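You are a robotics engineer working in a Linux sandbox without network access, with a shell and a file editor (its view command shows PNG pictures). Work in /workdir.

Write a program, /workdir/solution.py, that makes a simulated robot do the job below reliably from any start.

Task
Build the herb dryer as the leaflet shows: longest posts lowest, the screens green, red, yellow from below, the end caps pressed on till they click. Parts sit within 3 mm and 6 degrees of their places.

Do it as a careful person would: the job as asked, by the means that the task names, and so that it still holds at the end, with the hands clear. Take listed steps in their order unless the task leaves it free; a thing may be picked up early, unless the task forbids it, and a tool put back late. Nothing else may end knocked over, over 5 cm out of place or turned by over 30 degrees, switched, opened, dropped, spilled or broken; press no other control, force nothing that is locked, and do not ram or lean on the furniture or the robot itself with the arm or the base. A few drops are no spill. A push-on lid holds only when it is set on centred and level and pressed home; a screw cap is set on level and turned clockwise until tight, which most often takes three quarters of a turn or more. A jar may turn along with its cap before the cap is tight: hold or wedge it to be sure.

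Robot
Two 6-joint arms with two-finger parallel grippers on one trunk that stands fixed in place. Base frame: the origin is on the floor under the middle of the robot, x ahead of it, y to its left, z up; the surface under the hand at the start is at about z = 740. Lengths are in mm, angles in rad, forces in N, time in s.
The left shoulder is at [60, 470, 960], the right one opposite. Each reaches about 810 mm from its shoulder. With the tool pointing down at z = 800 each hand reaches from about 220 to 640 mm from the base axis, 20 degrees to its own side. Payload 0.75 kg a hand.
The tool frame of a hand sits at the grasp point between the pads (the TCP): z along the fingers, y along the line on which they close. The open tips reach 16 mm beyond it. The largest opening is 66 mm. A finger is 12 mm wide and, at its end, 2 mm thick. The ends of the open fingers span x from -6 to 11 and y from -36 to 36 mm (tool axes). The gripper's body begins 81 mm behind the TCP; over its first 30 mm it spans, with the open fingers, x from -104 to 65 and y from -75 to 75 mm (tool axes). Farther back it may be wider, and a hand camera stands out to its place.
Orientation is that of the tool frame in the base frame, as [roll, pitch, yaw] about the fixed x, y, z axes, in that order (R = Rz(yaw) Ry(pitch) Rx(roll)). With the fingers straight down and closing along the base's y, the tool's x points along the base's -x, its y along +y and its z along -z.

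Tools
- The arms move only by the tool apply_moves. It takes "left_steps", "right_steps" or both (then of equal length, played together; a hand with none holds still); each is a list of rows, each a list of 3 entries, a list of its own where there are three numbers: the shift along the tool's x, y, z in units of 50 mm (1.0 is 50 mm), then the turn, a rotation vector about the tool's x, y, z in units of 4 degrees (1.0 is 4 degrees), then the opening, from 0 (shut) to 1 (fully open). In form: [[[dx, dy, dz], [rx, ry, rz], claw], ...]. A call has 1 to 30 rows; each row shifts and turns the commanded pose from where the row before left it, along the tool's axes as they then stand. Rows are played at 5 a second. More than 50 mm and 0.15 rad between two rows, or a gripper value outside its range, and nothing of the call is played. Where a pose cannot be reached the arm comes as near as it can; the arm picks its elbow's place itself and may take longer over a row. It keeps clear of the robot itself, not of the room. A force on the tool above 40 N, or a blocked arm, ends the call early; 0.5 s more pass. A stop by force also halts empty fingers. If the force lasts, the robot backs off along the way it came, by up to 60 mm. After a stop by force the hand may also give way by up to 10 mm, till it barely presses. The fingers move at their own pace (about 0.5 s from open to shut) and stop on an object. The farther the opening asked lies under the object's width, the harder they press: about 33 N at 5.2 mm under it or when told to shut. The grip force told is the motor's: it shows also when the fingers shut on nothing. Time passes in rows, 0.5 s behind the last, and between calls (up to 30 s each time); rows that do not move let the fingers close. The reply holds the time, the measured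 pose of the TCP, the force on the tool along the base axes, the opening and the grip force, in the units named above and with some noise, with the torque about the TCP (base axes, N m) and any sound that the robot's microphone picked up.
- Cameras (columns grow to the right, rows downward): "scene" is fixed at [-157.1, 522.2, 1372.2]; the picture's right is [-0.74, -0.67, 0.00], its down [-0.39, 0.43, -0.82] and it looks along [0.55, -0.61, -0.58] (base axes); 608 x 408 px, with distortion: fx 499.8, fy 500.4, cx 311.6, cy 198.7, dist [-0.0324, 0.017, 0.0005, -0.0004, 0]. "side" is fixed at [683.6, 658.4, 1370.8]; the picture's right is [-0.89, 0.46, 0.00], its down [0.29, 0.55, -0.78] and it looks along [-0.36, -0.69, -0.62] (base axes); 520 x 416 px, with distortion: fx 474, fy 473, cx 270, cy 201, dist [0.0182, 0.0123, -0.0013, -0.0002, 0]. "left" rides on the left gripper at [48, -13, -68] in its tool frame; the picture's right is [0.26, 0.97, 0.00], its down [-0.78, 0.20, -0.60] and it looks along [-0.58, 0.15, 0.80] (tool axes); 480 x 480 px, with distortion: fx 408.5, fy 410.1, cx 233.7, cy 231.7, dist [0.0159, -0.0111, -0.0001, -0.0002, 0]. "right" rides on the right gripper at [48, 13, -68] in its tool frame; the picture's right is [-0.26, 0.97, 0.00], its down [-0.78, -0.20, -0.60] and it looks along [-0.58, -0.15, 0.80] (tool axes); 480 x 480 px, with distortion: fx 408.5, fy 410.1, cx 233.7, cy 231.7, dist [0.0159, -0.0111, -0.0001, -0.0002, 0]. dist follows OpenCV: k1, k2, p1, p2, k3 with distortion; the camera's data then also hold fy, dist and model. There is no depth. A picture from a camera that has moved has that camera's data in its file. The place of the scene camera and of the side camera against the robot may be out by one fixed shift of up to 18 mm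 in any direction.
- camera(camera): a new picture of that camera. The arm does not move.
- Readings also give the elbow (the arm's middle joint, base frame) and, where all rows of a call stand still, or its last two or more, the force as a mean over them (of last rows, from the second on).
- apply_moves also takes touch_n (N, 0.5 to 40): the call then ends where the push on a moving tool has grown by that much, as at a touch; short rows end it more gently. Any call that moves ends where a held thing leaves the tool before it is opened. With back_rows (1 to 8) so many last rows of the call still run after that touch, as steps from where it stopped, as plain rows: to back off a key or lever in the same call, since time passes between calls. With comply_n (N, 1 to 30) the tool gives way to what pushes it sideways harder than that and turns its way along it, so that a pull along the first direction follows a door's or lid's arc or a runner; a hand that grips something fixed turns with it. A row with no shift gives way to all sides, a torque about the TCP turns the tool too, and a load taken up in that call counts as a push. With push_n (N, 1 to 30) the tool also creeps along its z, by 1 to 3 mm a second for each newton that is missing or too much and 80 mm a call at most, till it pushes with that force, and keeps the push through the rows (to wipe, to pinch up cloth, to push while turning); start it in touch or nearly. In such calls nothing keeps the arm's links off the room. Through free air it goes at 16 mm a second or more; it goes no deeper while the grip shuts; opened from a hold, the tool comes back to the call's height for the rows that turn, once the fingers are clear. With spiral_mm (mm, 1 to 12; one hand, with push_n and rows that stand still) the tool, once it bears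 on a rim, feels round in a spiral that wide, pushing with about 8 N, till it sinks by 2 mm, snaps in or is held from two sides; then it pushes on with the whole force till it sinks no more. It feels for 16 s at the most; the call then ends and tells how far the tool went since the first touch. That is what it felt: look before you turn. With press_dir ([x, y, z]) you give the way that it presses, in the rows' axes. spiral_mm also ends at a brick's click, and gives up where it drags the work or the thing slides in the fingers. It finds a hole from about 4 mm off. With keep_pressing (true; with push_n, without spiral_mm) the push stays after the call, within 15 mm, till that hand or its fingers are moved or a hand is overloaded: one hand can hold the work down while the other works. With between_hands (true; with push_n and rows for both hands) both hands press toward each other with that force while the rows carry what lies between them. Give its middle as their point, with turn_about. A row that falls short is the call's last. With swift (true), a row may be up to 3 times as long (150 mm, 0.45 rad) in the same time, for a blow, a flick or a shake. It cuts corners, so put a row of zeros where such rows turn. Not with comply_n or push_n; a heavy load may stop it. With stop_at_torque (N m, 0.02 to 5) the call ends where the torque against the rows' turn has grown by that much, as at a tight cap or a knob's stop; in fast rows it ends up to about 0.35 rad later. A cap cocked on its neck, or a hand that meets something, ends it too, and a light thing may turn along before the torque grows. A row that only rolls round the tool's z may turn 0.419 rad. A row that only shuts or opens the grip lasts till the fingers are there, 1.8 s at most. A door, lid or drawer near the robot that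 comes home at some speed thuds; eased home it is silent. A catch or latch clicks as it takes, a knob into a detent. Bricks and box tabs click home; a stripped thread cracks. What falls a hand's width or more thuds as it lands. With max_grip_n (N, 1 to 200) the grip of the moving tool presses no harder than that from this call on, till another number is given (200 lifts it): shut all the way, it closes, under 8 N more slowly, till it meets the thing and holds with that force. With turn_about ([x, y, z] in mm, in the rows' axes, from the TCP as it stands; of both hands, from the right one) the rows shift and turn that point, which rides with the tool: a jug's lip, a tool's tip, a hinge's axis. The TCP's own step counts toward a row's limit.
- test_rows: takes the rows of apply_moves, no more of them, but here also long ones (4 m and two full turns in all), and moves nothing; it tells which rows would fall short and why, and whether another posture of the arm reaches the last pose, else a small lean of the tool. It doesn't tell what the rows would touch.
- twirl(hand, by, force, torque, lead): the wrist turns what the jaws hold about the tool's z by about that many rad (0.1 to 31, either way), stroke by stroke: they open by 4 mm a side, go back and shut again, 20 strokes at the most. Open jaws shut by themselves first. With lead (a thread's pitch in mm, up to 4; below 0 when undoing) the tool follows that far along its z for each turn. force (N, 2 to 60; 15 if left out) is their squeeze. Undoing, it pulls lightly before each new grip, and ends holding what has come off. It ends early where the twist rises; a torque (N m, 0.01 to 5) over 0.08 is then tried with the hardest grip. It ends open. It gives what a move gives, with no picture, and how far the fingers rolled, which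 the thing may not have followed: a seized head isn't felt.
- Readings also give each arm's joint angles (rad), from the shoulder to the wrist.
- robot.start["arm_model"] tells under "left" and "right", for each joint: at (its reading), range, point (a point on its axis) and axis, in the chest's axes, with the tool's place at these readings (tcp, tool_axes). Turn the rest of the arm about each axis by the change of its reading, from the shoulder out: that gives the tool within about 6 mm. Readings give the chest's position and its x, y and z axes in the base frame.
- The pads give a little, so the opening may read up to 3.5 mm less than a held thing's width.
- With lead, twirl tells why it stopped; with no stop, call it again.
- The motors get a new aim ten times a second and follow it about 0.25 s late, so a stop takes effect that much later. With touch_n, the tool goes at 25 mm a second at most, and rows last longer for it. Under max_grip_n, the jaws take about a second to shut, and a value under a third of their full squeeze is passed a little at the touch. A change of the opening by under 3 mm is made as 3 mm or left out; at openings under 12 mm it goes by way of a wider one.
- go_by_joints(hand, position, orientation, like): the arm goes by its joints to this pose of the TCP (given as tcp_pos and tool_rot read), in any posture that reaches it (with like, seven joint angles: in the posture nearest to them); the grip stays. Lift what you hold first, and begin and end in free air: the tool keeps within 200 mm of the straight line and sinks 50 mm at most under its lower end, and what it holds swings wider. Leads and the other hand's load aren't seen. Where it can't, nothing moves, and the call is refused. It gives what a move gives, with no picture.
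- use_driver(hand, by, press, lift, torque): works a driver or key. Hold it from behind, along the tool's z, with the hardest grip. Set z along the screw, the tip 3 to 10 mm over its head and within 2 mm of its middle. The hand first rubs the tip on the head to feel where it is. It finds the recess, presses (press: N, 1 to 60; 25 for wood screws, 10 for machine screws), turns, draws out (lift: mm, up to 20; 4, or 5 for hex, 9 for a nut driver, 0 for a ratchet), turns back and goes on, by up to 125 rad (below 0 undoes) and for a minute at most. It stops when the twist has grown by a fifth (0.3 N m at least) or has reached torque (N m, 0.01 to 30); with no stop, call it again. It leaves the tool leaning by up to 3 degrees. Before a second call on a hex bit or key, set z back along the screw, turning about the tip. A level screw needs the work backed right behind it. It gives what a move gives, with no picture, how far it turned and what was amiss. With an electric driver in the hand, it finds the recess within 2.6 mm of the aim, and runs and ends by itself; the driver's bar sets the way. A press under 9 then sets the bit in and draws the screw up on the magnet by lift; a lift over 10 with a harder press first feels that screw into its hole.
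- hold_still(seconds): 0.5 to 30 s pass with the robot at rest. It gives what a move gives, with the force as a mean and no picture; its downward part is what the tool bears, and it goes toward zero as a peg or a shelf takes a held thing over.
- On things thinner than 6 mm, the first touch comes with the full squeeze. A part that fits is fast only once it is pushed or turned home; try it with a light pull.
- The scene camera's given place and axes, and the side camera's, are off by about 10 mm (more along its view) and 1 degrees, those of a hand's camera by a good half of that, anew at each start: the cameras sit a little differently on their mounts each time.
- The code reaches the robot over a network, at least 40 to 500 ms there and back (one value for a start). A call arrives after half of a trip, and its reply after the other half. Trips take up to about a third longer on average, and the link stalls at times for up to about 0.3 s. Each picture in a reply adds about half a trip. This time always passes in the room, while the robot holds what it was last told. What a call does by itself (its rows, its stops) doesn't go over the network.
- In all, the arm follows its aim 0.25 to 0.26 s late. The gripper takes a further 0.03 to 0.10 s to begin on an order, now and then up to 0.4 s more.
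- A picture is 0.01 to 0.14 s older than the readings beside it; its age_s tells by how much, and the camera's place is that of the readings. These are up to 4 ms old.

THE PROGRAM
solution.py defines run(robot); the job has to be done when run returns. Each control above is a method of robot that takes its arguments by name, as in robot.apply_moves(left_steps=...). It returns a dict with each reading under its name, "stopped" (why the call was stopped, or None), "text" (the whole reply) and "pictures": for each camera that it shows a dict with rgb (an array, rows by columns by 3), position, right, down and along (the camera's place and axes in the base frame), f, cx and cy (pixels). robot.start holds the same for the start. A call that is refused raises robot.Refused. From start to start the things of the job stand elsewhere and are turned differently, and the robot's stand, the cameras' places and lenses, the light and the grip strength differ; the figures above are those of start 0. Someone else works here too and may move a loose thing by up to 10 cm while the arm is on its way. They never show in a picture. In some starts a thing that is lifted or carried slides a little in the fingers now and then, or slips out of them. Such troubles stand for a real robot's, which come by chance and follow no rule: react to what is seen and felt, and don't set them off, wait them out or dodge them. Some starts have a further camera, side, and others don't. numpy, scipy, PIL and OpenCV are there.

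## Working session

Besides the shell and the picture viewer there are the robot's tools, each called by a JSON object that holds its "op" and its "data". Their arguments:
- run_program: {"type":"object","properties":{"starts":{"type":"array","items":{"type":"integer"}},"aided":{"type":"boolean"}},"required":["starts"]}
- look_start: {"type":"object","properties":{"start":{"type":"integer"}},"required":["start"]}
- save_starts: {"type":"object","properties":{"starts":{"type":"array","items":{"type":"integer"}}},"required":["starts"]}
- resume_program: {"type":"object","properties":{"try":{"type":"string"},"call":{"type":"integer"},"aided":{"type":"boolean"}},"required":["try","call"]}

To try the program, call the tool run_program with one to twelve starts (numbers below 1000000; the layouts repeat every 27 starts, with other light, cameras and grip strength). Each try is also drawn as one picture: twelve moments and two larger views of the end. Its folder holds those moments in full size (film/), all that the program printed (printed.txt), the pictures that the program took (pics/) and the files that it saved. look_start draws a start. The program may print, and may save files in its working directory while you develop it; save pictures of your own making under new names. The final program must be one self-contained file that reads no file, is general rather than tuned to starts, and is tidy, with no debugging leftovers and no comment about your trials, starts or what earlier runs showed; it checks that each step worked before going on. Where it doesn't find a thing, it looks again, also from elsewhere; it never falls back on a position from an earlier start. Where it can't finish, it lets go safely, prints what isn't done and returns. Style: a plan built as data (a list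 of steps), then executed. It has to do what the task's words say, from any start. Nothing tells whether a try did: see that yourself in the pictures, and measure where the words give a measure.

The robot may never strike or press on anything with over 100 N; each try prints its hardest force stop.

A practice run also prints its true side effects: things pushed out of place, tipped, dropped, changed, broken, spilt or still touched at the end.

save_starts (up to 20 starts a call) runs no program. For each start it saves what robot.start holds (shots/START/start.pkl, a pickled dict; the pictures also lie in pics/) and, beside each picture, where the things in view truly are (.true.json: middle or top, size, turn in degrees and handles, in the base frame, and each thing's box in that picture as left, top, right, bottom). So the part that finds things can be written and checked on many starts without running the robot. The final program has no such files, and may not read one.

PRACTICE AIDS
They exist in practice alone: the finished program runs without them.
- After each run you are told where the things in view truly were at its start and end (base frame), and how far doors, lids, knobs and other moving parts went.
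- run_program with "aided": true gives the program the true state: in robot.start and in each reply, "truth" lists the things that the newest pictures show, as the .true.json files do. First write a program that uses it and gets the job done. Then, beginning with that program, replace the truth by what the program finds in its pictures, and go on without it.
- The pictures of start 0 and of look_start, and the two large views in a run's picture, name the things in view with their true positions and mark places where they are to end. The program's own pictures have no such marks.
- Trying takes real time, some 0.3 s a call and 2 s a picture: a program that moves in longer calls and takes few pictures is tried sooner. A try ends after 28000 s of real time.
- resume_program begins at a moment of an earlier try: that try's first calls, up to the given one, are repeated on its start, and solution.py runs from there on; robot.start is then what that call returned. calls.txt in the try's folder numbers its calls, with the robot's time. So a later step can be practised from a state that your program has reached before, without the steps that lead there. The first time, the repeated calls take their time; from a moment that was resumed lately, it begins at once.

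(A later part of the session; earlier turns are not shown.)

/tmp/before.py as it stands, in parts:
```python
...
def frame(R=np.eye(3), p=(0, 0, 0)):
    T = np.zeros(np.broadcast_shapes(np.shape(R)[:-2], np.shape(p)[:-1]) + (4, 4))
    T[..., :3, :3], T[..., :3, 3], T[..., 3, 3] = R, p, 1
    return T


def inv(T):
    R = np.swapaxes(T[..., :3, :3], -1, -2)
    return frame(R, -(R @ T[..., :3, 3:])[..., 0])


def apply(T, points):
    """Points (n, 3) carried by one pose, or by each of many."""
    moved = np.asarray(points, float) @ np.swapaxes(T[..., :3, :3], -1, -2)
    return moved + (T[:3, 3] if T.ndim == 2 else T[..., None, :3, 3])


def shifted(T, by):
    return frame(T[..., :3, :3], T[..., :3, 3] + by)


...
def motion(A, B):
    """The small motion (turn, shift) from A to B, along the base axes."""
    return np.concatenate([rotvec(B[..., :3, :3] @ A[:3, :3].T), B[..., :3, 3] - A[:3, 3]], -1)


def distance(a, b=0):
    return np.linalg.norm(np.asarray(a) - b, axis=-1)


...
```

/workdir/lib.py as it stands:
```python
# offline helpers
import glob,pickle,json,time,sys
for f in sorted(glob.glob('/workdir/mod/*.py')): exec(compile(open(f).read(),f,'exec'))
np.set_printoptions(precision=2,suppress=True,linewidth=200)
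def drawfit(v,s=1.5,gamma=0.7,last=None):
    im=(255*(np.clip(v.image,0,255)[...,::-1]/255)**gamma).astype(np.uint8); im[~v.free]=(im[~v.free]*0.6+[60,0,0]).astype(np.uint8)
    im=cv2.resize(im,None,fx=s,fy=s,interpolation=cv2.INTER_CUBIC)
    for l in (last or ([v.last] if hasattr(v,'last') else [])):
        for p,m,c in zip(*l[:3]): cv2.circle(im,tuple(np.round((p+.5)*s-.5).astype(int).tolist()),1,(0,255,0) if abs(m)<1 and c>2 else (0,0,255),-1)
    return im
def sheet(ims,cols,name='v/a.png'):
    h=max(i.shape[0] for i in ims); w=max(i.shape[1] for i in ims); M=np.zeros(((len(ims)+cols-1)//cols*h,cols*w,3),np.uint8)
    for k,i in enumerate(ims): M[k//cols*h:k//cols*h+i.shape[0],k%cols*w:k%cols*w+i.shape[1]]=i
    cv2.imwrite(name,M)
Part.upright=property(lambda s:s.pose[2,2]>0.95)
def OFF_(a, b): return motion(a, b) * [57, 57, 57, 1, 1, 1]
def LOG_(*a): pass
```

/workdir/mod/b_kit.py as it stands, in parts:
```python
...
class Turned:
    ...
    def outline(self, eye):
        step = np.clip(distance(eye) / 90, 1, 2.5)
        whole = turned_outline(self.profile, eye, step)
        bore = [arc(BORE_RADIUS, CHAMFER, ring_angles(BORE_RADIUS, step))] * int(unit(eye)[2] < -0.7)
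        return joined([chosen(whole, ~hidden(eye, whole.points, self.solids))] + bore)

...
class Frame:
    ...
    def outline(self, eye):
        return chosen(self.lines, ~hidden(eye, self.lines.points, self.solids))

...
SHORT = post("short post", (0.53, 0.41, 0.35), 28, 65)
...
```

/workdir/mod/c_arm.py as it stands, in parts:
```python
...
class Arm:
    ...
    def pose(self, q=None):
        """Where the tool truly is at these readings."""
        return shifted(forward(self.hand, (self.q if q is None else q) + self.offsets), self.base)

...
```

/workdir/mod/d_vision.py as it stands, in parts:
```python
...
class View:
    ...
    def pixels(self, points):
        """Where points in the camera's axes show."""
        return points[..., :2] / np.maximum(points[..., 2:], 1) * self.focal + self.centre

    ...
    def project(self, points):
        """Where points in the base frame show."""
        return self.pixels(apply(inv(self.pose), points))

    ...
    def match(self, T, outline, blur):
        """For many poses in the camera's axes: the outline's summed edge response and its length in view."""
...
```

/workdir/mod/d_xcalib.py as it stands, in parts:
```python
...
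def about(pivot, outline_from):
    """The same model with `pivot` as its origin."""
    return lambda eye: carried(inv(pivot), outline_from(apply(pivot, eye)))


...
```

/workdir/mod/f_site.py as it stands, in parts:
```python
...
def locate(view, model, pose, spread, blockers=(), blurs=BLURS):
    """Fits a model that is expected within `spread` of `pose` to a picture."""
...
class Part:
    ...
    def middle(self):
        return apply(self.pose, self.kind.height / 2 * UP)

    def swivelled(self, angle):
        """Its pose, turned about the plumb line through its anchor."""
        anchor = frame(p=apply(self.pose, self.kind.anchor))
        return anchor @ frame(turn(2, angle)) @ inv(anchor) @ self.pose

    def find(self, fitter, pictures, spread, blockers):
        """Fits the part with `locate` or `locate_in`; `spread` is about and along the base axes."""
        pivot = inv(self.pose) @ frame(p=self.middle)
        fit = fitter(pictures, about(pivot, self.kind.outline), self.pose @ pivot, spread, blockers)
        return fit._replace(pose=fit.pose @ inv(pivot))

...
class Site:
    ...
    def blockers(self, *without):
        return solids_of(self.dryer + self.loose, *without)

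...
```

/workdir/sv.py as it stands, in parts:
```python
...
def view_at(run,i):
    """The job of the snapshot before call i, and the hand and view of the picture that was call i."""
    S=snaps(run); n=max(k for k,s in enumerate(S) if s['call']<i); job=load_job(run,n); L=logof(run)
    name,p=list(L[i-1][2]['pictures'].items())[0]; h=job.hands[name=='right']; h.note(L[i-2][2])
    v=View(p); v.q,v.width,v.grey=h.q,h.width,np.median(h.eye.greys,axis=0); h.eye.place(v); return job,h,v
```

```bash
cd /workdir && awk '$1>=394 && $1<=492' /tmp/mock5/log.txt | cut -c1-150 | head -60
```

```text
 394  494.3   end 0.91 59.21 [ 0.1 -0.1  0.  -1.8  2.1 -2.7]
 394  494.3 == red screen right cost 9.56 [ 516.2 -297.4  769.5] up [ 0. -0.  1.] to [463.8   6.9 888. ] [0. 0. 1.] tilt 20 [-51.    0.6  22.6] 30 [ 0
 400  507.0 pick 0.68 111.43 [-0.6 -0.6 -0.2]
 402  509.8 at [-0.5 -0.1 -1.9]
 405  513.1 width 10.60 0
 412  525.7 load 0.88 290.95 [-0.6  0.8 -0.5  0.3 -0.   0.4]
 412  525.7 goal 0.80 462.94 [-1.4  1.3 -3.3] [-0.1 -0.1 -0.4]
 415  528.1 load 0.87 290.72 [ 0.2  0.1  0.3 -0.7  1.5  3.8]
 415  528.1 goal 0.80 414.64 [-1.4  1.1 -3.6] [-0.1 -0.1 -0.3]
 416  529.0 hover 0 [-0.   0.   0.1 -0.3  0.1 32.9]
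 417  529.9   down [-0.4  0.5  0.  -0.6  0.4 24.8] [0 0 0]
 418  530.8   down [-0.4  0.4 -0.2 -0.5  0.  20.4] [0 0 0]
 419  532.5   seat [-0.   0.1  0.1 -1.5  0.8 -1.3] [0 0 0]
 421  533.2 load 0.84 308.97 [ 0.3  0.1  0.3 -0.2  1.5  3.9]
 421  533.2 goal 0.76 298.77 [-1.3  1.5 -3.1] [-0.1 -0.2 -0.3]
 421  533.2   seen [-0.   0.2  0.1 -1.7  0.5 -1.6]
 425  536.9   end 0.86 339.33 [ 0.  -0.2 -0.2 -2.7  2.3 -4.5]
 425  536.9 TROUBLE the red screen does not sit in its place
 468  599.2 views 2 12
 481  622.2 views 3 3
 481  622.2 dryer 0.70 [-0.  -0.  -0.   0.1  0.9 -2.3]
 481  622.2   end 0.85 1549.91 [-0.  -0.1 -0.3 -2.8  1.7 -4.5]
 481  622.2   - red screen 0.46 [464.3  21.2 863. ] [-0.  0.  1.] old
 481  622.2   - red screen 0.44 [464.4  11.5 862.5] [-0.  0.  1.] old
 481  622.2   - red screen 0.42 [464.3  42.8 862.1] [0. 0. 1.] old
 481  622.2 guess red screen [463.8   6.9 897. ] [0. 0. 1.]
 491  640.4 views 4 2
 491  640.4   - red screen 0.88 [460.8   8.7 892.7] [-0.  0.  1.] old
 491  640.4   - red screen 0.83 [460.8   8.7 892.5] [-0.  0.  1.] old
 491  640.4   - red screen 0.49 [468.8  15.  853.2] [0. 0. 1.] old
 491  640.4   - red screen 0.42 [454.7   5.4 864.6] [-0.1 -0.   1. ] old
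 491  640.4   - red screen 0.42 [469.3  -6.3 852.8] [ 0.  -0.1  1. ] old
 491  640.4   - red screen 0.40 [468.9  -7.1 853.3] [ 0. -0.  1.] old
 491  640.4   - red screen 0.39 [469.2  11.9 861. ] [-0.1  0.1  1. ] old
 491  640.4   - red screen 0.36 [469.3  -5.9 863.8] [-0.  0.  1.] old
 491  640.4   - red screen 0.32 [465.8  -3.9 868.4] [-0.1  0.2  1. ] old
 491  640.4   - red screen 0.30 [455.    3.  855.9] [-0.  0.  1.] old
```

```bash
cd /workdir && rm -rf /tmp/mock5/*.pkl; python - <<'E'
import glob,re,numpy as np
rows=[]
for f in sorted(glob.glob('runs/01[89]*/log.txt')+glob.glob('runs/02*/log.txt')):
    for l in open(f):
        m=re.match(r'\s*(\d+)\s+\S+\s+end (\S+) (\S+) \[(.*)\]',l)
        if m:
            v=np.array(m[4].split(),float); rows.append((np.linalg.norm(v[3:]),np.linalg.norm(v[:3]),float(m[2]),float(m[3]),f[5:17],m[1],v[3:]))
print(len(rows)); A=np.array([r[:4] for r in rows]); ok=A[:,3]>25
print(np.percentile(A[ok,0],[50,90,99,100]),np.percentile(A[ok,1],[50,90,99,100]),np.percentile(A[ok,2],[0,1,10,50]))
for r in sorted([r for r in rows if r[3]>25],key=lambda r:-r[0])[:8]: print(r)
for r in sorted([r for r in rows if r[3]>25],key=lambda r:r[2])[:6]: print(r)
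E
df -h /workdir | tail -1; du -sh runs
```

```text
482
[1.12249722 2.18403297 3.20530513 3.61939221] [0.41231056 0.9        2.22350186 2.7784888 ] [0.72  0.738 0.81  0.88 ]
(np.float64(3.6193922141707717), np.float64(0.7280109889280517), 0.91, 46.82, '019_start78/', '927', array([ 0.3, -2.6,  2.5]))
(np.float64(3.4539832078341086), np.float64(0.45825756949558405), 0.97, 283.66, '021_start62/', '786', array([ 1. , -3.3, -0.2]))
(np.float64(3.4409301068170506), np.float64(0.447213595499958), 0.88, 40.62, '020_start70/', '716', array([-0. ,  2.8,  2. ]))
(np.float64(3.2388269481403293), np.float64(0.5744562646538028), 0.76, 91.61, '019_start78/', '956', array([ 0.4, -3.2,  0.3]))
(np.float64(3.2140317359976396), np.float64(0.14142135623730953), 0.83, 91.02, '020_start56/', '439', array([2.2, 1.8, 1.5]))
(np.float64(3.2031234756093934), np.float64(0.7615773105863908), 0.82, 80.06, '019_start78/', '956', array([ 0.8, -3.1,  0.1]))
(np.float64(3.146426544510455), np.float64(0.8062257748298549), 0.94, 52.55, '019_start78/', '877', array([ 0.2, -2.5,  1.9]))
(np.float64(2.968164415931166), np.float64(1.077032961426901), 0.92, 50.93, '019_start71/', '841', array([ 0.4, -2.4,  1.7]))
(np.float64(0.48989794855663565), np.float64(0.6082762530298219), 0.72, 55.53, '019_start60/', '479', array([-0.2, -0.4, -0.2]))
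(np.float64(0.8306623862918076), np.float64(0.45825756949558405), 0.72, 81.59, '019_start60/', '845', array([-0.8,  0.1, -0.2]))
(np.float64(0.4), np.float64(0.9433981132056605), 0.72, 79.89, '021_start64/', '480', array([-0. ,  0.4,  0. ]))
(np.float64(1.0816653826391966), np.float64(1.1313708498984762), 0.73, 92.43, '020_start7/l', '693', array([ 0.1, -0.4,  1. ]))
(np.float64(0.9110433579144299), np.float64(2.1400934559032696), 0.73, 92.35, '021_start62/', '561', array([-0.7,  0.3, -0.5]))
(np.float64(0.8602325267042626), np.float64(0.469041575982343), 0.74, 82.24, '019_start60/', '845', array([-0.5,  0.7,  0. ]))
/dev/vda        252G   12G   70G  15% /
8.9G	runs
```

{"op": "run_program", "data": {"starts": [57,59,63,67,68,69,73,79], "aided": true}}

```text
start 57: the program ran to its end; ended at 1812 s after 919 calls; force stops 0; side effects: none; picture: runs/022_start57/film.png
truly, at the start (base frame, mm): long post middle [540.0, 38.0, 794.0], turned -90.0 degrees; long post middle [460.0, -270.0, 794.0], turned -90.0 degrees; long post middle [380.0, 90.0, 794.0], turned -90.0 degrees; long post middle [460.0, -218.0, 794.0], turned -90.0 degrees; green drying screen middle [360.0, 215.0, 769.0], turned -90.0 degrees; medium post middle [309.0, -252.0, 787.0], turned -154.0 degrees; medium post middle [554.0, 107.0, 787.0], turned 80.0 degrees; medium post middle [495.0, -247.0, 787.0], turned -16.0 degrees; medium post middle [648.0, 104.0, 750.0], turned 96.0 degrees; red drying screen middle [510.0, -395.0, 769.0], turned -90.0 degrees; short post middle [371.0, -207.0, 784.0], turned -53.0 degrees; short post middle [275.0, 124.0, 784.0], turned 30.0 degrees; short post middle [399.0, -267.0, 784.0], turned -18.0 degrees; short post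 middle [337.0, 60.0, 784.0], turned -18.0 degrees; yellow drying screen middle [510.0, 215.0, 769.0], turned -90.0 degrees; muslin cover middle [360.0, -395.0, 773.0], turned -90.0 degrees
truly, at the end (base frame, mm): long post middle [507.0, -20.0, 814.0], turned -105.0 degrees; long post middle [414.0, -160.0, 814.0], turned -74.0 degrees; long post middle [415.0, -20.0, 814.0], turned -94.0 degrees; long post middle [507.0, -160.0, 814.0], turned -10.0 degrees; green drying screen middle [461.0, -90.0, 837.0], turned -90.0 degrees; medium post middle [415.0, -20.0, 881.0], turned -138.0 degrees; medium post middle [507.0, -20.0, 881.0], turned 107.0 degrees; medium post middle [507.0, -160.0, 881.0], turned -9.0 degrees; medium post middle [415.0, -160.0, 881.0], turned 45.0 degrees; red drying screen middle [461.0, -90.0, 897.0], turned -90.0 degrees; short post middle [415.0, -20.0, 938.0], turned -88.0 degrees; short post middle [508.0, -20.0, 938.0], turned -34.0 degrees; short post middle [415.0, -160.0, 938.0], turned -2.0 degrees; short post middle [507.0, -160.0, 938.0], turned -43.0 degrees; yellow drying screen middle [461.0, -90.0, 943.0], turned -90.0 degrees; muslin cover middle [462.0, -90.0, 965.0], turned -90.0 degrees
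done 29 of 29

start 59: the program ran to its end; ended at 1427 s after 857 calls; force stops 0; side effects: none; picture: runs/022_start59/film.png
truly, at the start (base frame, mm): long post middle [540.0, 138.0, 794.0], turned -90.0 degrees; long post middle [460.0, -170.0, 794.0], turned -90.0 degrees; long post middle [380.0, 190.0, 794.0], turned -90.0 degrees; long post middle [460.0, -118.0, 794.0], turned -90.0 degrees; green drying screen middle [360.0, 315.0, 769.0], turned -90.0 degrees; medium post middle [617.0, -109.0, 775.0], turned 8.0 degrees; medium post middle [270.0, 172.0, 787.0], turned 27.0 degrees; medium post middle [587.0, -179.0, 787.0], turned -54.0 degrees; medium post middle [640.0, 228.0, 751.0], turned -92.0 degrees; red drying screen middle [510.0, -295.0, 769.0], turned -90.0 degrees; short post middle [384.0, -145.0, 784.0], turned -72.0 degrees; short post middle [459.0, 154.0, 784.0], turned -139.0 degrees; short post middle [379.0, -187.0, 784.0], turned -111.0 degrees; short post middle [283.0, 101.0, 784.0], turned 139.0 degrees; yellow drying screen middle [510.0, 315.0, 769.0], turned -90.0 degrees; muslin cover middle [360.0, -295.0, 773.0], turned -90.0 degrees
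truly, at the end (base frame, mm): long post middle [506.0, 80.0, 814.0], turned -92.0 degrees; long post middle [506.0, -60.0, 814.0], turned -82.0 degrees; long post middle [414.0, 80.0, 814.0], turned -94.0 degrees; long post middle [414.0, -60.0, 814.0], turned -79.0 degrees; green drying screen middle [460.0, 10.0, 837.0], turned -90.0 degrees; medium post middle [414.0, 80.0, 881.0], turned 15.0 degrees; medium post middle [506.0, 80.0, 881.0], turned 117.0 degrees; medium post middle [507.0, -60.0, 881.0], turned -45.0 degrees; medium post middle [414.0, -60.0, 881.0], turned -174.0 degrees; red drying screen middle [460.0, 10.0, 897.0], turned -90.0 degrees; short post middle [505.0, 80.0, 938.0], turned -56.0 degrees; short post middle [414.0, 80.0, 938.0], turned -151.0 degrees; yellow drying screen middle [460.0, 10.0, 943.0], turned -90.0 degrees; muslin cover middle [460.0, 10.0, 965.0], turned -90.0 degrees; end cap middle [414.0, 80.0, 972.0], turned -74.0 degrees; end cap middle [506.0, -60.0, 972.0], turned -114.0 degrees
done 29 of 29

start 63: the program ran to its end; ended at 1361 s after 817 calls; force stops 0; side effects: none; picture: runs/022_start63/film.png
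truly, at the start (base frame, mm): long post middle [540.0, -12.0, 794.0], turned -90.0 degrees; long post middle [460.0, -320.0, 794.0], turned -90.0 degrees; long post middle [380.0, 40.0, 794.0], turned -90.0 degrees; long post middle [460.0, -268.0, 794.0], turned -90.0 degrees; green drying screen middle [360.0, 165.0, 769.0], turned -90.0 degrees; medium post middle [645.0, -299.0, 750.0], turned -99.0 degrees; medium post middle [437.0, 14.0, 787.0], turned -156.0 degrees; medium post middle [601.0, -401.0, 787.0], turned -153.0 degrees; medium post middle [287.0, -55.0, 787.0], turned 140.0 degrees; red drying screen middle [510.0, -445.0, 769.0], turned -90.0 degrees; short post middle [506.0, -261.0, 784.0], turned -29.0 degrees; short post middle [277.0, 184.0, 784.0], turned 65.0 degrees; short post middle [302.0, -290.0, 784.0], turned 177.0 degrees; short post middle [296.0, 2.0, 784.0], turned 117.0 degrees; yellow drying screen middle [510.0, 165.0, 769.0], turned -90.0 degrees; muslin cover middle [360.0, -445.0, 773.0], turned -90.0 degrees
truly, at the end (base frame, mm): long post middle [506.0, -70.0, 814.0], turned -91.0 degrees; long post middle [414.0, -210.0, 814.0], turned -68.0 degrees; long post middle [414.0, -70.0, 814.0], turned -98.0 degrees; long post middle [506.0, -210.0, 814.0], turned -119.0 degrees; green drying screen middle [461.0, -140.0, 837.0], turned -90.0 degrees; medium post middle [414.0, -210.0, 881.0], turned 126.0 degrees; medium post middle [415.0, -70.0, 881.0], turned -166.0 degrees; medium post middle [506.0, -70.0, 881.0], turned -119.0 degrees; medium post middle [507.0, -210.0, 881.0], turned 106.0 degrees; red drying screen middle [461.0, -139.0, 897.0], turned -90.0 degrees; short post middle [415.0, -210.0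, 938.0], turned -35.0 degrees; short post middle [415.0, -70.0, 938.0], turned -177.0 degrees; short post middle [507.0, -209.0, 938.0], turned 166.0 degrees; short post middle [507.0, -70.0, 938.0], turned 93.0 degrees; yellow drying screen middle [461.0, -139.0, 943.0], turned -90.0 degrees; muslin cover middle [461.0, -140.0, 965.0], turned -90.0 degrees
done 29 of 29

start 67: the program ran to its end; ended at 1353 s after 831 calls; force stops 0; side effects: none; picture: runs/022_start67/film.png
truly, at the start (base frame, mm): long post middle [540.0, 38.0, 794.0], turned -90.0 degrees; long post middle [460.0, -270.0, 794.0], turned -90.0 degrees; long post middle [380.0, 90.0, 794.0], turned -90.0 degrees; long post middle [460.0, -218.0, 794.0], turned -90.0 degrees; green drying screen middle [360.0, 215.0, 769.0], turned -90.0 degrees; medium post middle [349.0, -289.0, 787.0], turned 17.0 degrees; medium post middle [284.0, 49.0, 787.0], turned 53.0 degrees; medium post middle [311.0, -240.0, 787.0], turned -122.0 degrees; medium post middle [615.0, 78.0, 775.0], turned -151.0 degrees; red drying screen middle [510.0, -395.0, 769.0], turned -90.0 degrees; short post middle [287.0, -159.0, 784.0], turned 113.0 degrees; short post middle [649.0, 124.0, 750.0], turned 93.0 degrees; short post middle [602.0, -377.0, 784.0], turned 178.0 degrees; short post middle [580.0, 39.0, 784.0], turned 179.0 degrees; yellow drying screen middle [510.0, 215.0, 769.0], turned -90.0 degrees; muslin cover middle [360.0, -395.0, 773.0], turned -90.0 degrees
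truly, at the end (base frame, mm): long post middle [506.0, -20.0, 814.0], turned -101.0 degrees; long post middle [414.0, -160.0, 814.0], turned -82.0 degrees; long post middle [414.0, -21.0, 814.0], turned -87.0 degrees; long post middle [506.0, -160.0, 814.0], turned -122.0 degrees; green drying screen middle [461.0, -91.0, 837.0], turned -90.0 degrees; medium post middle [507.0, -160.0, 881.0], turned 6.0 degrees; medium post middle [414.0, -21.0, 881.0], turned 40.0 degrees; medium post middle [415.0, -161.0, 881.0], turned -123.0 degrees; medium post middle [506.0, -21.0, 881.0], turned -150.0 degrees; red drying screen middle [460.0, -91.0, 897.0], turned -90.0 degrees; short post middle [414.0, -21.0, 938.0], turned 108.0 degrees; short post middle [415.0, -161.0, 938.0], turned 61.0 degrees; short post middle [507.0, -161.0, 938.0], turned -154.0 degrees; short post middle [507.0, -21.0, 938.0], turned 175.0 degrees; yellow drying screen middle [461.0, -90.0, 943.0], turned -90.0 degrees; muslin cover middle [461.0, -90.0, 965.0], turned -90.0 degrees
done 29 of 29

start 68: the program ran to its end; ended at 1720 s after 943 calls; force stops 0; side effects: none; picture: runs/022_start68/film.png
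truly, at the start (base frame, mm): long post middle [540.0, 138.0, 794.0], turned -90.0 degrees; long post middle [460.0, -170.0, 794.0], turned -90.0 degrees; long post middle [380.0, 190.0, 794.0], turned -90.0 degrees; long post middle [460.0, -118.0, 794.0], turned -90.0 degrees; green drying screen middle [360.0, 315.0, 769.0], turned -90.0 degrees; medium post middle [496.0, -151.0, 787.0], turned 66.0 degrees; medium post middle [652.0, 348.0, 750.0], turned 84.0 degrees; medium post middle [325.0, -117.0, 787.0], turned -165.0 degrees; medium post middle [289.0, 169.0, 787.0], turned 100.0 degrees; red drying screen middle [510.0, -295.0, 769.0], turned -90.0 degrees; short post middle [646.0, -232.0, 750.0], turned -91.0 degrees; short post middle [501.0, 157.0, 784.0], turned -140.0 degrees; short post middle [595.0, -273.0, 784.0], turned 50.0 degrees; short post middle [276.0, 256.0, 784.0], turned 163.0 degrees; yellow drying screen middle [510.0, 315.0, 769.0], turned -90.0 degrees; muslin cover middle [360.0, -295.0, 773.0], turned -90.0 degrees
truly, at the end (base frame, mm): long post middle [506.0, 80.0, 814.0], turned -94.0 degrees; long post middle [507.0, -60.0, 814.0], turned -84.0 degrees; long post middle [414.0, 80.0, 814.0], turned -92.0 degrees; long post middle [414.0, -60.0, 814.0], turned -45.0 degrees; green drying screen middle [460.0, 10.0, 837.0], turned -90.0 degrees; medium post middle [507.0, -60.0, 881.0], turned 70.0 degrees; medium post middle [414.0, -61.0, 881.0], turned 98.0 degrees; medium post middle [506.0, 80.0, 881.0], turned -139.0 degrees; medium post middle [414.0, 80.0, 881.0], turned 109.0 degrees; red drying screen middle [460.0, 9.0, 897.0], turned -90.0 degrees; short post middle [415.0, -61.0, 938.0], turned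 -33.0 degrees; short post middle [506.0, 80.0, 938.0], turned -154.0 degrees; short post middle [507.0, -60.0, 938.0], turned 70.0 degrees; short post middle [414.0, 79.0, 938.0], turned -87.0 degrees; yellow drying screen middle [461.0, 9.0, 943.0], turned -89.0 degrees; muslin cover middle [461.0, 9.0, 965.0], turned -89.0 degrees
fit medium post: the left arm was stopped: stopped in row 5 (left hand): the held thing left the tool; the commanded pose is now the measured one
done 29 of 29

start 69: the program ran to its end; ended at 1730 s after 859 calls; force stops 0; side effects: none; picture: runs/022_start69/film.png
truly, at the start (base frame, mm): long post middle [540.0, 88.0, 794.0], turned -90.0 degrees; long post middle [460.0, -220.0, 794.0], turned -90.0 degrees; long post middle [380.0, 140.0, 794.0], turned -90.0 degrees; long post middle [460.0, -168.0, 794.0], turned -90.0 degrees; green drying screen middle [360.0, 265.0, 769.0], turned -90.0 degrees; medium post middle [495.0, -220.0, 787.0], turned -13.0 degrees; medium post middle [267.0, 45.0, 787.0], turned -41.0 degrees; medium post middle [328.0, -162.0, 787.0], turned -77.0 degrees; medium post middle [645.0, 204.0, 750.0], turned -97.0 degrees; red drying screen middle [510.0, -345.0, 769.0], turned -90.0 degrees; short post middle [397.0, -155.0, 784.0], turned 177.0 degrees; short post middle [493.0, 107.0, 784.0], turned 5.0 degrees; short post middle [628.0, -287.0, 772.0], turned -82.0 degrees; short post middle [272.0, 244.0, 784.0], turned -82.0 degrees; yellow drying screen middle [510.0, 265.0, 769.0], turned -90.0 degrees; muslin cover middle [360.0, -345.0, 773.0], turned -90.0 degrees
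truly, at the end (base frame, mm): long post middle [506.0, 31.0, 814.0], turned -103.0 degrees; long post middle [506.0, -109.0, 814.0], turned -82.0 degrees; long post middle [414.0, 30.0, 814.0], turned -96.0 degrees; long post middle [414.0, -110.0, 814.0], turned -83.0 degrees; green drying screen middle [460.0, -40.0, 837.0], turned -90.0 degrees; medium post middle [506.0, -109.0, 881.0], turned -5.0 degrees; medium post middle [506.0, 31.0, 881.0], turned 27.0 degrees; medium post middle [415.0, 30.0, 881.0], turned -80.0 degrees; medium post middle [414.0, -110.0, 881.0], turned -137.0 degrees; red drying screen middle [461.0, -40.0, 897.0], turned -90.0 degrees; short post middle [506.0, -110.0, 938.0], turned 142.0 degrees; short post middle [506.0, 30.0, 938.0], turned -2.0 degrees; short post middle [414.0, -110.0, 938.0], turned -93.0 degrees; short post middle [414.0, 30.0, 938.0], turned 6.0 degrees; yellow drying screen middle [459.0, -40.0, 943.0], turned -90.0 degrees; muslin cover middle [459.0, -40.0, 965.0], turned -90.0 degrees
done 29 of 29

start 73: the program ran to its end; ended at 1830 s after 853 calls; force stops 0; side effects: none; picture: runs/022_start73/film.png
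truly, at the start (base frame, mm): long post middle [540.0, 38.0, 794.0], turned -90.0 degrees; long post middle [460.0, -270.0, 794.0], turned -90.0 degrees; long post middle [380.0, 90.0, 794.0], turned -90.0 degrees; long post middle [460.0, -218.0, 794.0], turned -90.0 degrees; green drying screen middle [360.0, 215.0, 769.0], turned -90.0 degrees; medium post middle [636.0, -235.0, 775.0], turned -21.0 degrees; medium post middle [594.0, 158.0, 787.0], turned -144.0 degrees; medium post middle [367.0, -243.0, 787.0], turned 90.0 degrees; medium post middle [326.0, 24.0, 787.0], turned 80.0 degrees; red drying screen middle [510.0, -395.0, 769.0], turned -90.0 degrees; short post middle [644.0, -341.0, 750.0], turned -86.0 degrees; short post middle [600.0, 81.0, 784.0], turned -54.0 degrees; short post middle [295.0, -211.0, 784.0], turned -37.0 degrees; short post middle [274.0, 41.0, 784.0], turned -91.0 degrees; yellow drying screen middle [510.0, 215.0, 769.0], turned -90.0 degrees; muslin cover middle [360.0, -395.0, 773.0], turned -90.0 degrees
truly, at the end (base frame, mm): long post middle [506.0, -20.0, 814.0], turned -91.0 degrees; long post middle [414.0, -160.0, 814.0], turned -73.0 degrees; long post middle [414.0, -20.0, 814.0], turned -93.0 degrees; long post middle [507.0, -160.0, 814.0], turned -124.0 degrees; green drying screen middle [460.0, -90.0, 837.0], turned -90.0 degrees; medium post middle [506.0, -20.0, 881.0], turned 18.0 degrees; medium post middle [414.0, -21.0, 881.0], turned 167.0 degrees; medium post middle [415.0, -160.0, 881.0], turned 94.0 degrees; medium post middle [507.0, -160.0, 881.0], turned 37.0 degrees; red drying screen middle [460.0, -91.0, 897.0], turned -90.0 degrees; short post middle [414.0, -160.0, 938.0],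 turned -137.0 degrees; short post middle [506.0, -20.0, 938.0], turned -67.0 degrees; short post middle [414.0, -20.0, 938.0], turned -28.0 degrees; short post middle [507.0, -160.0, 938.0], turned -178.0 degrees; yellow drying screen middle [460.0, -89.0, 943.0], turned -90.0 degrees; muslin cover middle [461.0, -89.0, 965.0], turned -90.0 degrees
done 29 of 29

start 79: the program ran to its end; ended at 1708 s after 811 calls; force stops 0; side effects: none; picture: runs/022_start79/film.png
truly, at the start (base frame, mm): long post middle [540.0, 138.0, 794.0], turned -90.0 degrees; long post middle [460.0, -170.0, 794.0], turned -90.0 degrees; long post middle [380.0, 190.0, 794.0], turned -90.0 degrees; long post middle [460.0, -118.0, 794.0], turned -90.0 degrees; green drying screen middle [360.0, 315.0, 769.0], turned -90.0 degrees; medium post middle [621.0, -257.0, 775.0], turned 113.0 degrees; medium post middle [418.0, 136.0, 787.0], turned 127.0 degrees; medium post middle [589.0, -87.0, 787.0], turned 160.0 degrees; medium post middle [596.0, 138.0, 787.0], turned 36.0 degrees; red drying screen middle [510.0, -295.0, 769.0], turned -90.0 degrees; short post middle [365.0, -126.0, 784.0], turned -90.0 degrees; short post middle [597.0, 297.0, 784.0], turned 176.0 degrees; short post middle [320.0, -175.0, 784.0], turned 43.0 degrees; short post middle [649.0, 211.0, 750.0], turned 94.0 degrees; yellow drying screen middle [510.0, 315.0, 769.0], turned -90.0 degrees; muslin cover middle [360.0, -295.0, 773.0], turned -90.0 degrees
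truly, at the end (base frame, mm): long post middle [506.0, 80.0, 814.0], turned -92.0 degrees; long post middle [506.0, -60.0, 814.0], turned -90.0 degrees; long post middle [414.0, 80.0, 814.0], turned -104.0 degrees; long post middle [414.0, -60.0, 814.0], turned -80.0 degrees; green drying screen middle [461.0, 10.0, 837.0], turned -90.0 degrees; medium post middle [415.0, -60.0, 881.0], turned 91.0 degrees; medium post middle [413.0, 80.0, 881.0], turned 147.0 degrees; medium post middle [507.0, -60.0, 881.0], turned 110.0 degrees; medium post middle [506.0, 80.0, 881.0], turned 35.0 degrees; red drying screen middle [460.0, 10.0, 897.0], turned -90.0 degrees; short post middle [507.0, -60.0, 938.0], turned -173.0 degrees; short post middle [506.0, 80.0, 938.0], turned 131.0 degrees; short post middle [413.0, 80.0, 938.0], turned 172.0 degrees; short post middle [649.0, 211.0, 750.0], turned 94.0 degrees; yellow drying screen middle [510.0, 315.0, 769.0], turned -90.0 degrees; muslin cover middle [360.0, -295.0, 773.0], turned -90.0 degrees
fit short post: the short post is not where it was seen
fit short post: the short post is not where it was seen
fit short post: the short post is not where it was seen
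fit short post: the short post is not where it was seen
fit short post: the short post is not where it was seen
done 17 of 29
```

```bash
cd /workdir; grep -nE "TROUBLE|== short|guess|  \+ |gone|pick |relay|  - short" runs/022_start79/log.txt | cut -c1-210 | sed -n 1,200p | awk 'NR<45 || /short|TROUBLE|pick/' | tail -90
```

```text
10: 101  203.9   + red screen
14: 101  203.9   + yellow screen
18: 101  203.9   + green screen
21: 101  203.9   + medium post
23: 101  203.9   + long post
25: 101  203.9   + medium post
27: 101  203.9   + end cap
29: 101  203.9   + long post
32: 101  203.9   + muslin cover
33: 101  203.9   - short post 0.90 [ 358.2 -133.   783.9] [0. 0. 1.] 
34: 101  203.9   + short post
35: 101  203.9   - short post 0.90 [ 310.9 -180.3  784.3] [ 0. -0.  1.] 
36: 101  203.9   + short post
38: 101  203.9   + end cap
40: 101  203.9   + long post
42: 101  203.9   + medium post
44: 101  203.9   + long post
46: 101  203.9   + end cap
47: 101  203.9   - short post 0.84 [609.3 279.6 784.1] [-0.  0.  1.] 
48: 101  203.9   + short post
50: 101  203.9   + medium post
51: 101  203.9   - short post 0.72 [ 584.5 -104.   784.5] [0. 0. 1.] old
53: 101  203.9   + end cap
56: 101  203.9   - short post 0.68 [616.2 283.1 774.7] [0. 0. 1.] old
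63: 101  203.9   - short post 0.53 [544.9 123.2 784.6] [ 0. -0.  1.] old
64: 101  203.9   - short post 0.51 [422.7 126.5 784.5] [-0. -0.  1.] old
73: 101  203.9   - short post 0.41 [387.4 182.1 784.3] [ 0. -0.  1.] old
76: 101  203.9   - short post 0.18 [ 298.9 -370.2  784.6] [0. 0. 1.] old
77: 101  203.9 guess short post [656.8 191.6 750. ] [1. 0. 0.]
79: 109  251.1   - short post 0.84 [656.2 191.5 749.9] [1. 0. 0.] 
80: 109  251.1   + short post
81: 109  251.1   - short post 0.84 [656.2 191.5 749.9] [1. 0. 0.] old
82: 109  251.1   - short post 0.83 [656.1 191.4 750.2] [ 1.  0. -0.] old
83: 109  251.1   - short post 0.81 [656.7 191.6 749.2] [1. 0. 0.] old
84: 109  251.1   - short post 0.81 [656.7 191.6 749.2] [1. 0. 0.] old
85: 109  251.1   - short post 0.54 [618.9 190.5 750.3] [-1. -0. -0.] old
86: 109  251.1   - short post 0.51 [619.5 190.5 748.8] [-1. -0. -0.] old
88: 109  251.1   - short post 0.38 [650.4 190.5 744.7] [ 1.  0. -0.] old
96: 109  251.1   - short post 0.29 [631.1 192.7 772.5] [-0.  0.  1.] old
98: 109  251.1   - short post 0.27 [629.5 196.  775.4] [-0.1  0.2  1. ] old
107: 114  288.6 pick 0.93 103.57 [-0.5  0.3 -0.2]
122: 142  342.7 pick 0.84 78.85 [-0.6 -1.1  0.4]
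137: 174  400.4 pick 0.91 97.37 [0.2 0.4 0.2]
152: 207  452.7 pick 0.92 90.69 [-0.1 -0.8  0.2]
167: 235  496.1 pick 0.91 135.69 [-0.3  0.2  0.1]
183: 265  560.7 pick 0.91 88.20 [-0.2 -0.1 -0.7]
198: 295  616.7 pick 0.77 81.20 [-0.5 -1.   0.1]
213: 324  668.7 pick 0.96 97.66 [ 0.3 -0.3 -0.3]
228: 354  718.8 pick 0.84 60.64 [ 0.1 -0.6  0.7]
243: 382  761.8 pick 0.94 114.18 [ 0.5  0.6 -0.7]
258: 409  804.1 == short post left cost 8.23 [609.3 279.6 784.1] up [-0.  0.  1.] to [508.6  66.7 906. ] [0. 0. 1.] tilt 30 [ 0.   0.  28.9] 38.00 [-0.4  0.7  1.6  0.5  0.4 -0.9] [-0.7  0.5  1.3  0.   0.7 -0. ]
259: 414  836.6 pick 0.87 117.45 [-0.5 -0.  -0.4]
273: 436  868.1 == short post right cost 7.43 [ 358.2 -133.   783.9] up [0. 0. 1.] to [502.4 -73.1 906. ] [0. 0. 1.] tilt 20 [ 1.2  0.  28.8] 38.00 [ 0.7  0.6  1.7  0.5  0.8 -1.8] [ 0.7  0.7  1.  -0.   1.1  0.1
274: 443  897.8 pick 0.82 111.02 [ 0.8 -0.8  1. ]
288: 466  932.5 == short post right cost 7.95 [ 310.9 -180.3  784.3] up [ 0. -0.  1.] to [416.7  70.8 906. ] [0. 0. 1.] tilt 30 [ 0.   0.  28.9] 38.00 [ 1.   0.7  1.7 -0.4  1.2  2.5] [ 1.   0.8  0.9  0.   1.  -
289: 472  955.3 pick 0.86 95.73 [0.6 0.1 0.3]
305: 498  993.7 == short post left cost 25.11 [656.2 191.5 749.9] up [1. 0. 0.] to [295.1 147.1 761.8] [0.1 1.  0. ] tilt 115 [-9.8  0.   8.5] 38.00 [-0.5  1.   1.1  0.4  0.7  2.4] [-1.1  0.7  1.7  0.2  1.2  0.
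306: 505 1017.6 pick 0.42 126.09 [0.9 0.3 0.1]
307: 505 1017.6 TROUBLE the short post is not where it was seen
315: 561 1126.4 == short post left cost 25.50 [656.3 191.6 749.7] up [1. 0. 0.] to [341.1 181.6 761.8] [0.5 0.9 0. ] tilt 110 [-10.5   0.    9.4] 38.00 [-0.5  1.   1.   0.2  0.8  2.5] [-0.9  0.6  1.8  0.4  0.9 
316: 567 1160.6 pick 0.42 120.47 [0.6 0.2 0.5]
317: 567 1160.6 TROUBLE the short post is not where it was seen
325: 623 1273.0 == short post left cost 26.72 [656.7 191.7 749.9] up [1. 0. 0.] to [294.2 127.1 761.8] [0.1 1.  0. ] tilt 115 [-7.6  0.   9.6] 38.00 [-0.5  1.   1.1  0.4  0.7  2.4] [-1.1  0.7  1.6  0.2  1.2  0.
326: 629 1306.9 pick 0.40 128.78 [0.5 0.7 0.2]
327: 629 1306.9 TROUBLE the short post is not where it was seen
335: 685 1414.0 == short post left cost 26.09 [656.6 191.7 750.2] up [1. 0. 0.] to [322.  171.7 761.8] [-0.3  1.   0. ] tilt 115 [-9.8  0.   8.5] 38.00 [-0.5  1.   1.1  0.4  0.7  2.3] [-0.9  0.7  1.6  0.1  1.2 
336: 690 1444.7 pick 0.48 114.18 [ 0.9 -0.2  3. ]
337: 690 1444.7 TROUBLE the short post is not where it was seen
345: 746 1552.8 == short post left cost 27.56 [656.6 191.8 750. ] up [1. 0. 0.] to [440.7 294.5 761.8] [-0.9  0.4  0. ] tilt 110 [-10.5   0.    9.4] 38.00 [-0.5  1.   1.   0.3  0.8  2.5] [-0.5  0.7  1.6  0.1  1
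346: 752 1586.1 pick 0.42 120.43 [0.3 0.3 0.3]
347: 752 1586.1 TROUBLE the short post is not where it was seen
```

```bash
cd /workdir && cat see.py; python see.py 022_start79 3 1 505 505r 752 && echo ok
```

```text
# see.py RUN cols scale idx...   (idx = log index printed in log.txt; suffix r = raw)
from lib import *
run=sys.argv[1]; d=run if run.startswith('/') else f'runs/{run}'
L=pickle.load(open(d+'/log.pkl','rb')); F=pickle.load(open(d+'/fits.pkl','rb')); ims=[]; s=float(sys.argv[3])
for a in sys.argv[4:]:
    i=int(a.rstrip('r')); j=max(k for k in range(i) if L[k][0]=='camera'); v=View(list(L[j][2]['pictures'].values())[0])
    im=drawfit(v,s,0.75,last=[] if a.endswith('r') else F.get(j+1,[])[-6:]); cv2.putText(im,str(j+1),(3,14),0,.5,(0,255,255),1); ims.append(im)
sheet(ims,int(sys.argv[2]))
ok
```

View /workdir/v/a.png

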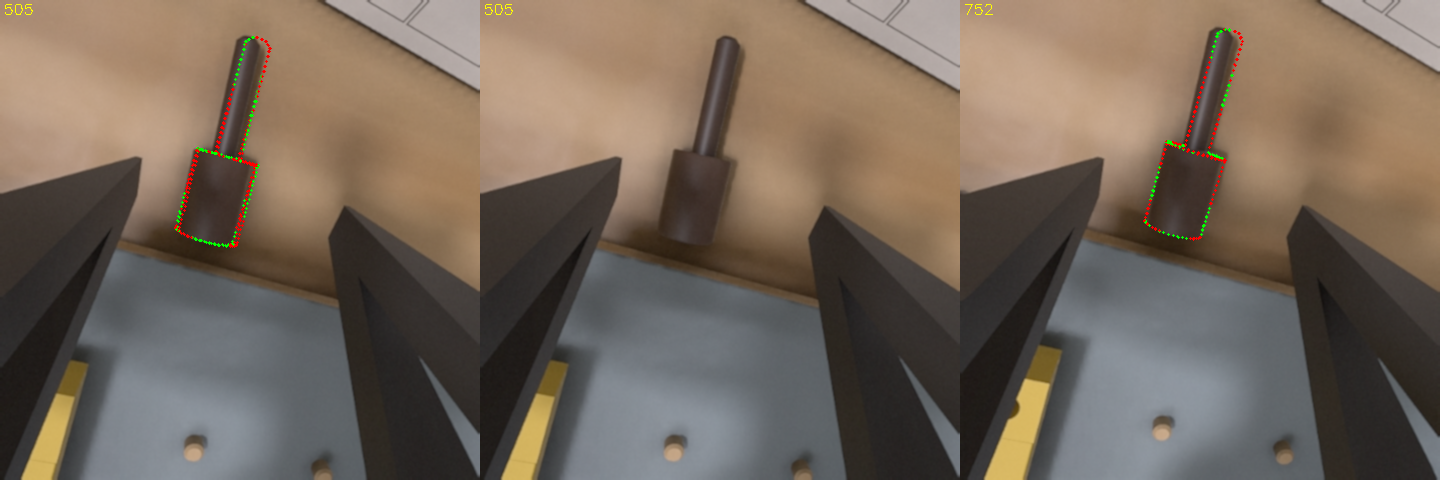

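```bash
cd /workdir && cat > t50.py <<'E'
from sv import *
import lib
lib.LOG_=lambda *a: None
run='022_start79'
job,h,v=view_at(run,505); s=job.site
part=next(p for p in s.loose if p.kind is SHORT)
sp=np.array([0.012, 0.012, 0.04, 3, 3, 0.7])
ims=[]
def show(pose):
    T=inv(v.pose)@pose; c=v.project(part.middle[None])[0]; w=125; sc=2.0*2
    M=np.array([[sc,0,240-sc*c[0]],[0,sc,480-sc*c[1]]]); im=cv2.warpAffine((255*(np.clip(v.image,0,255)[...,::-1]/255)**0.7).astype(np.uint8),M,(480,960),flags=cv2.INTER_CUBIC)
    for u in v.pixels(apply(T,part.kind.outline(inv(T)[:3,3]).points)): cv2.circle(im,tuple(np.round(M@[*u,1]).astype(int).tolist()),1,(0,255,0),-1)
    return im
ims.append(show(part.pose))
for w in (1,0.4,2.2):
    f=part.find(locate,v,w*sp,s.blockers(part)); print(w,f.share,np.round(motion(part.pose,f.pose)*[57,57,57,1,1,1],1))
ims.append(show(f.pose))
best=None
for dy in np.arange(-3,3.1,0.5):
  for dz in (-4,-2,0,2):
   for yaw in (-0.04,-0.02,0,0.02):
    p=Part(SHORT,shifted(part.swivelled(yaw),[0,dy,dz])); pivot=inv(p.pose)@frame(p=p.middle)
    f=locate(v,about(pivot,SHORT.outline),p.pose@pivot,0.4*sp,(),())
    if best is None or f.share>best[0]: best=(f.share,dy,dz,yaw,f.pose@inv(pivot))
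print(best[:4],np.round(motion(part.pose,best[4])*[57,57,57,1,1,1],1), 'cam dist',distance(v.pose[:3,3],part.middle))
ims.append(show(best[4])); cv2.imwrite('v/a.png',np.hstack(ims))
E
export OMP_NUM_THREADS=1; python t50.py
```

```text
1 0.34715622152416664 [-0.   0.5 -2.9  0.9 -0.1  1. ]
0.4 0.41709173931482973 [ 0.  -0.  -3.1  0.9  0.3  0.1]
2.2 0.44041652235776535 [-0.1  1.5 -1.7  0.9 -1.2  1.8]
(np.float64(0.8809097387047904), np.float64(0.0), -2, 0.02) [ 0.  -0.1 -0.2  1.3 -0.1 -2.3] cam dist 137.35648388833175
```

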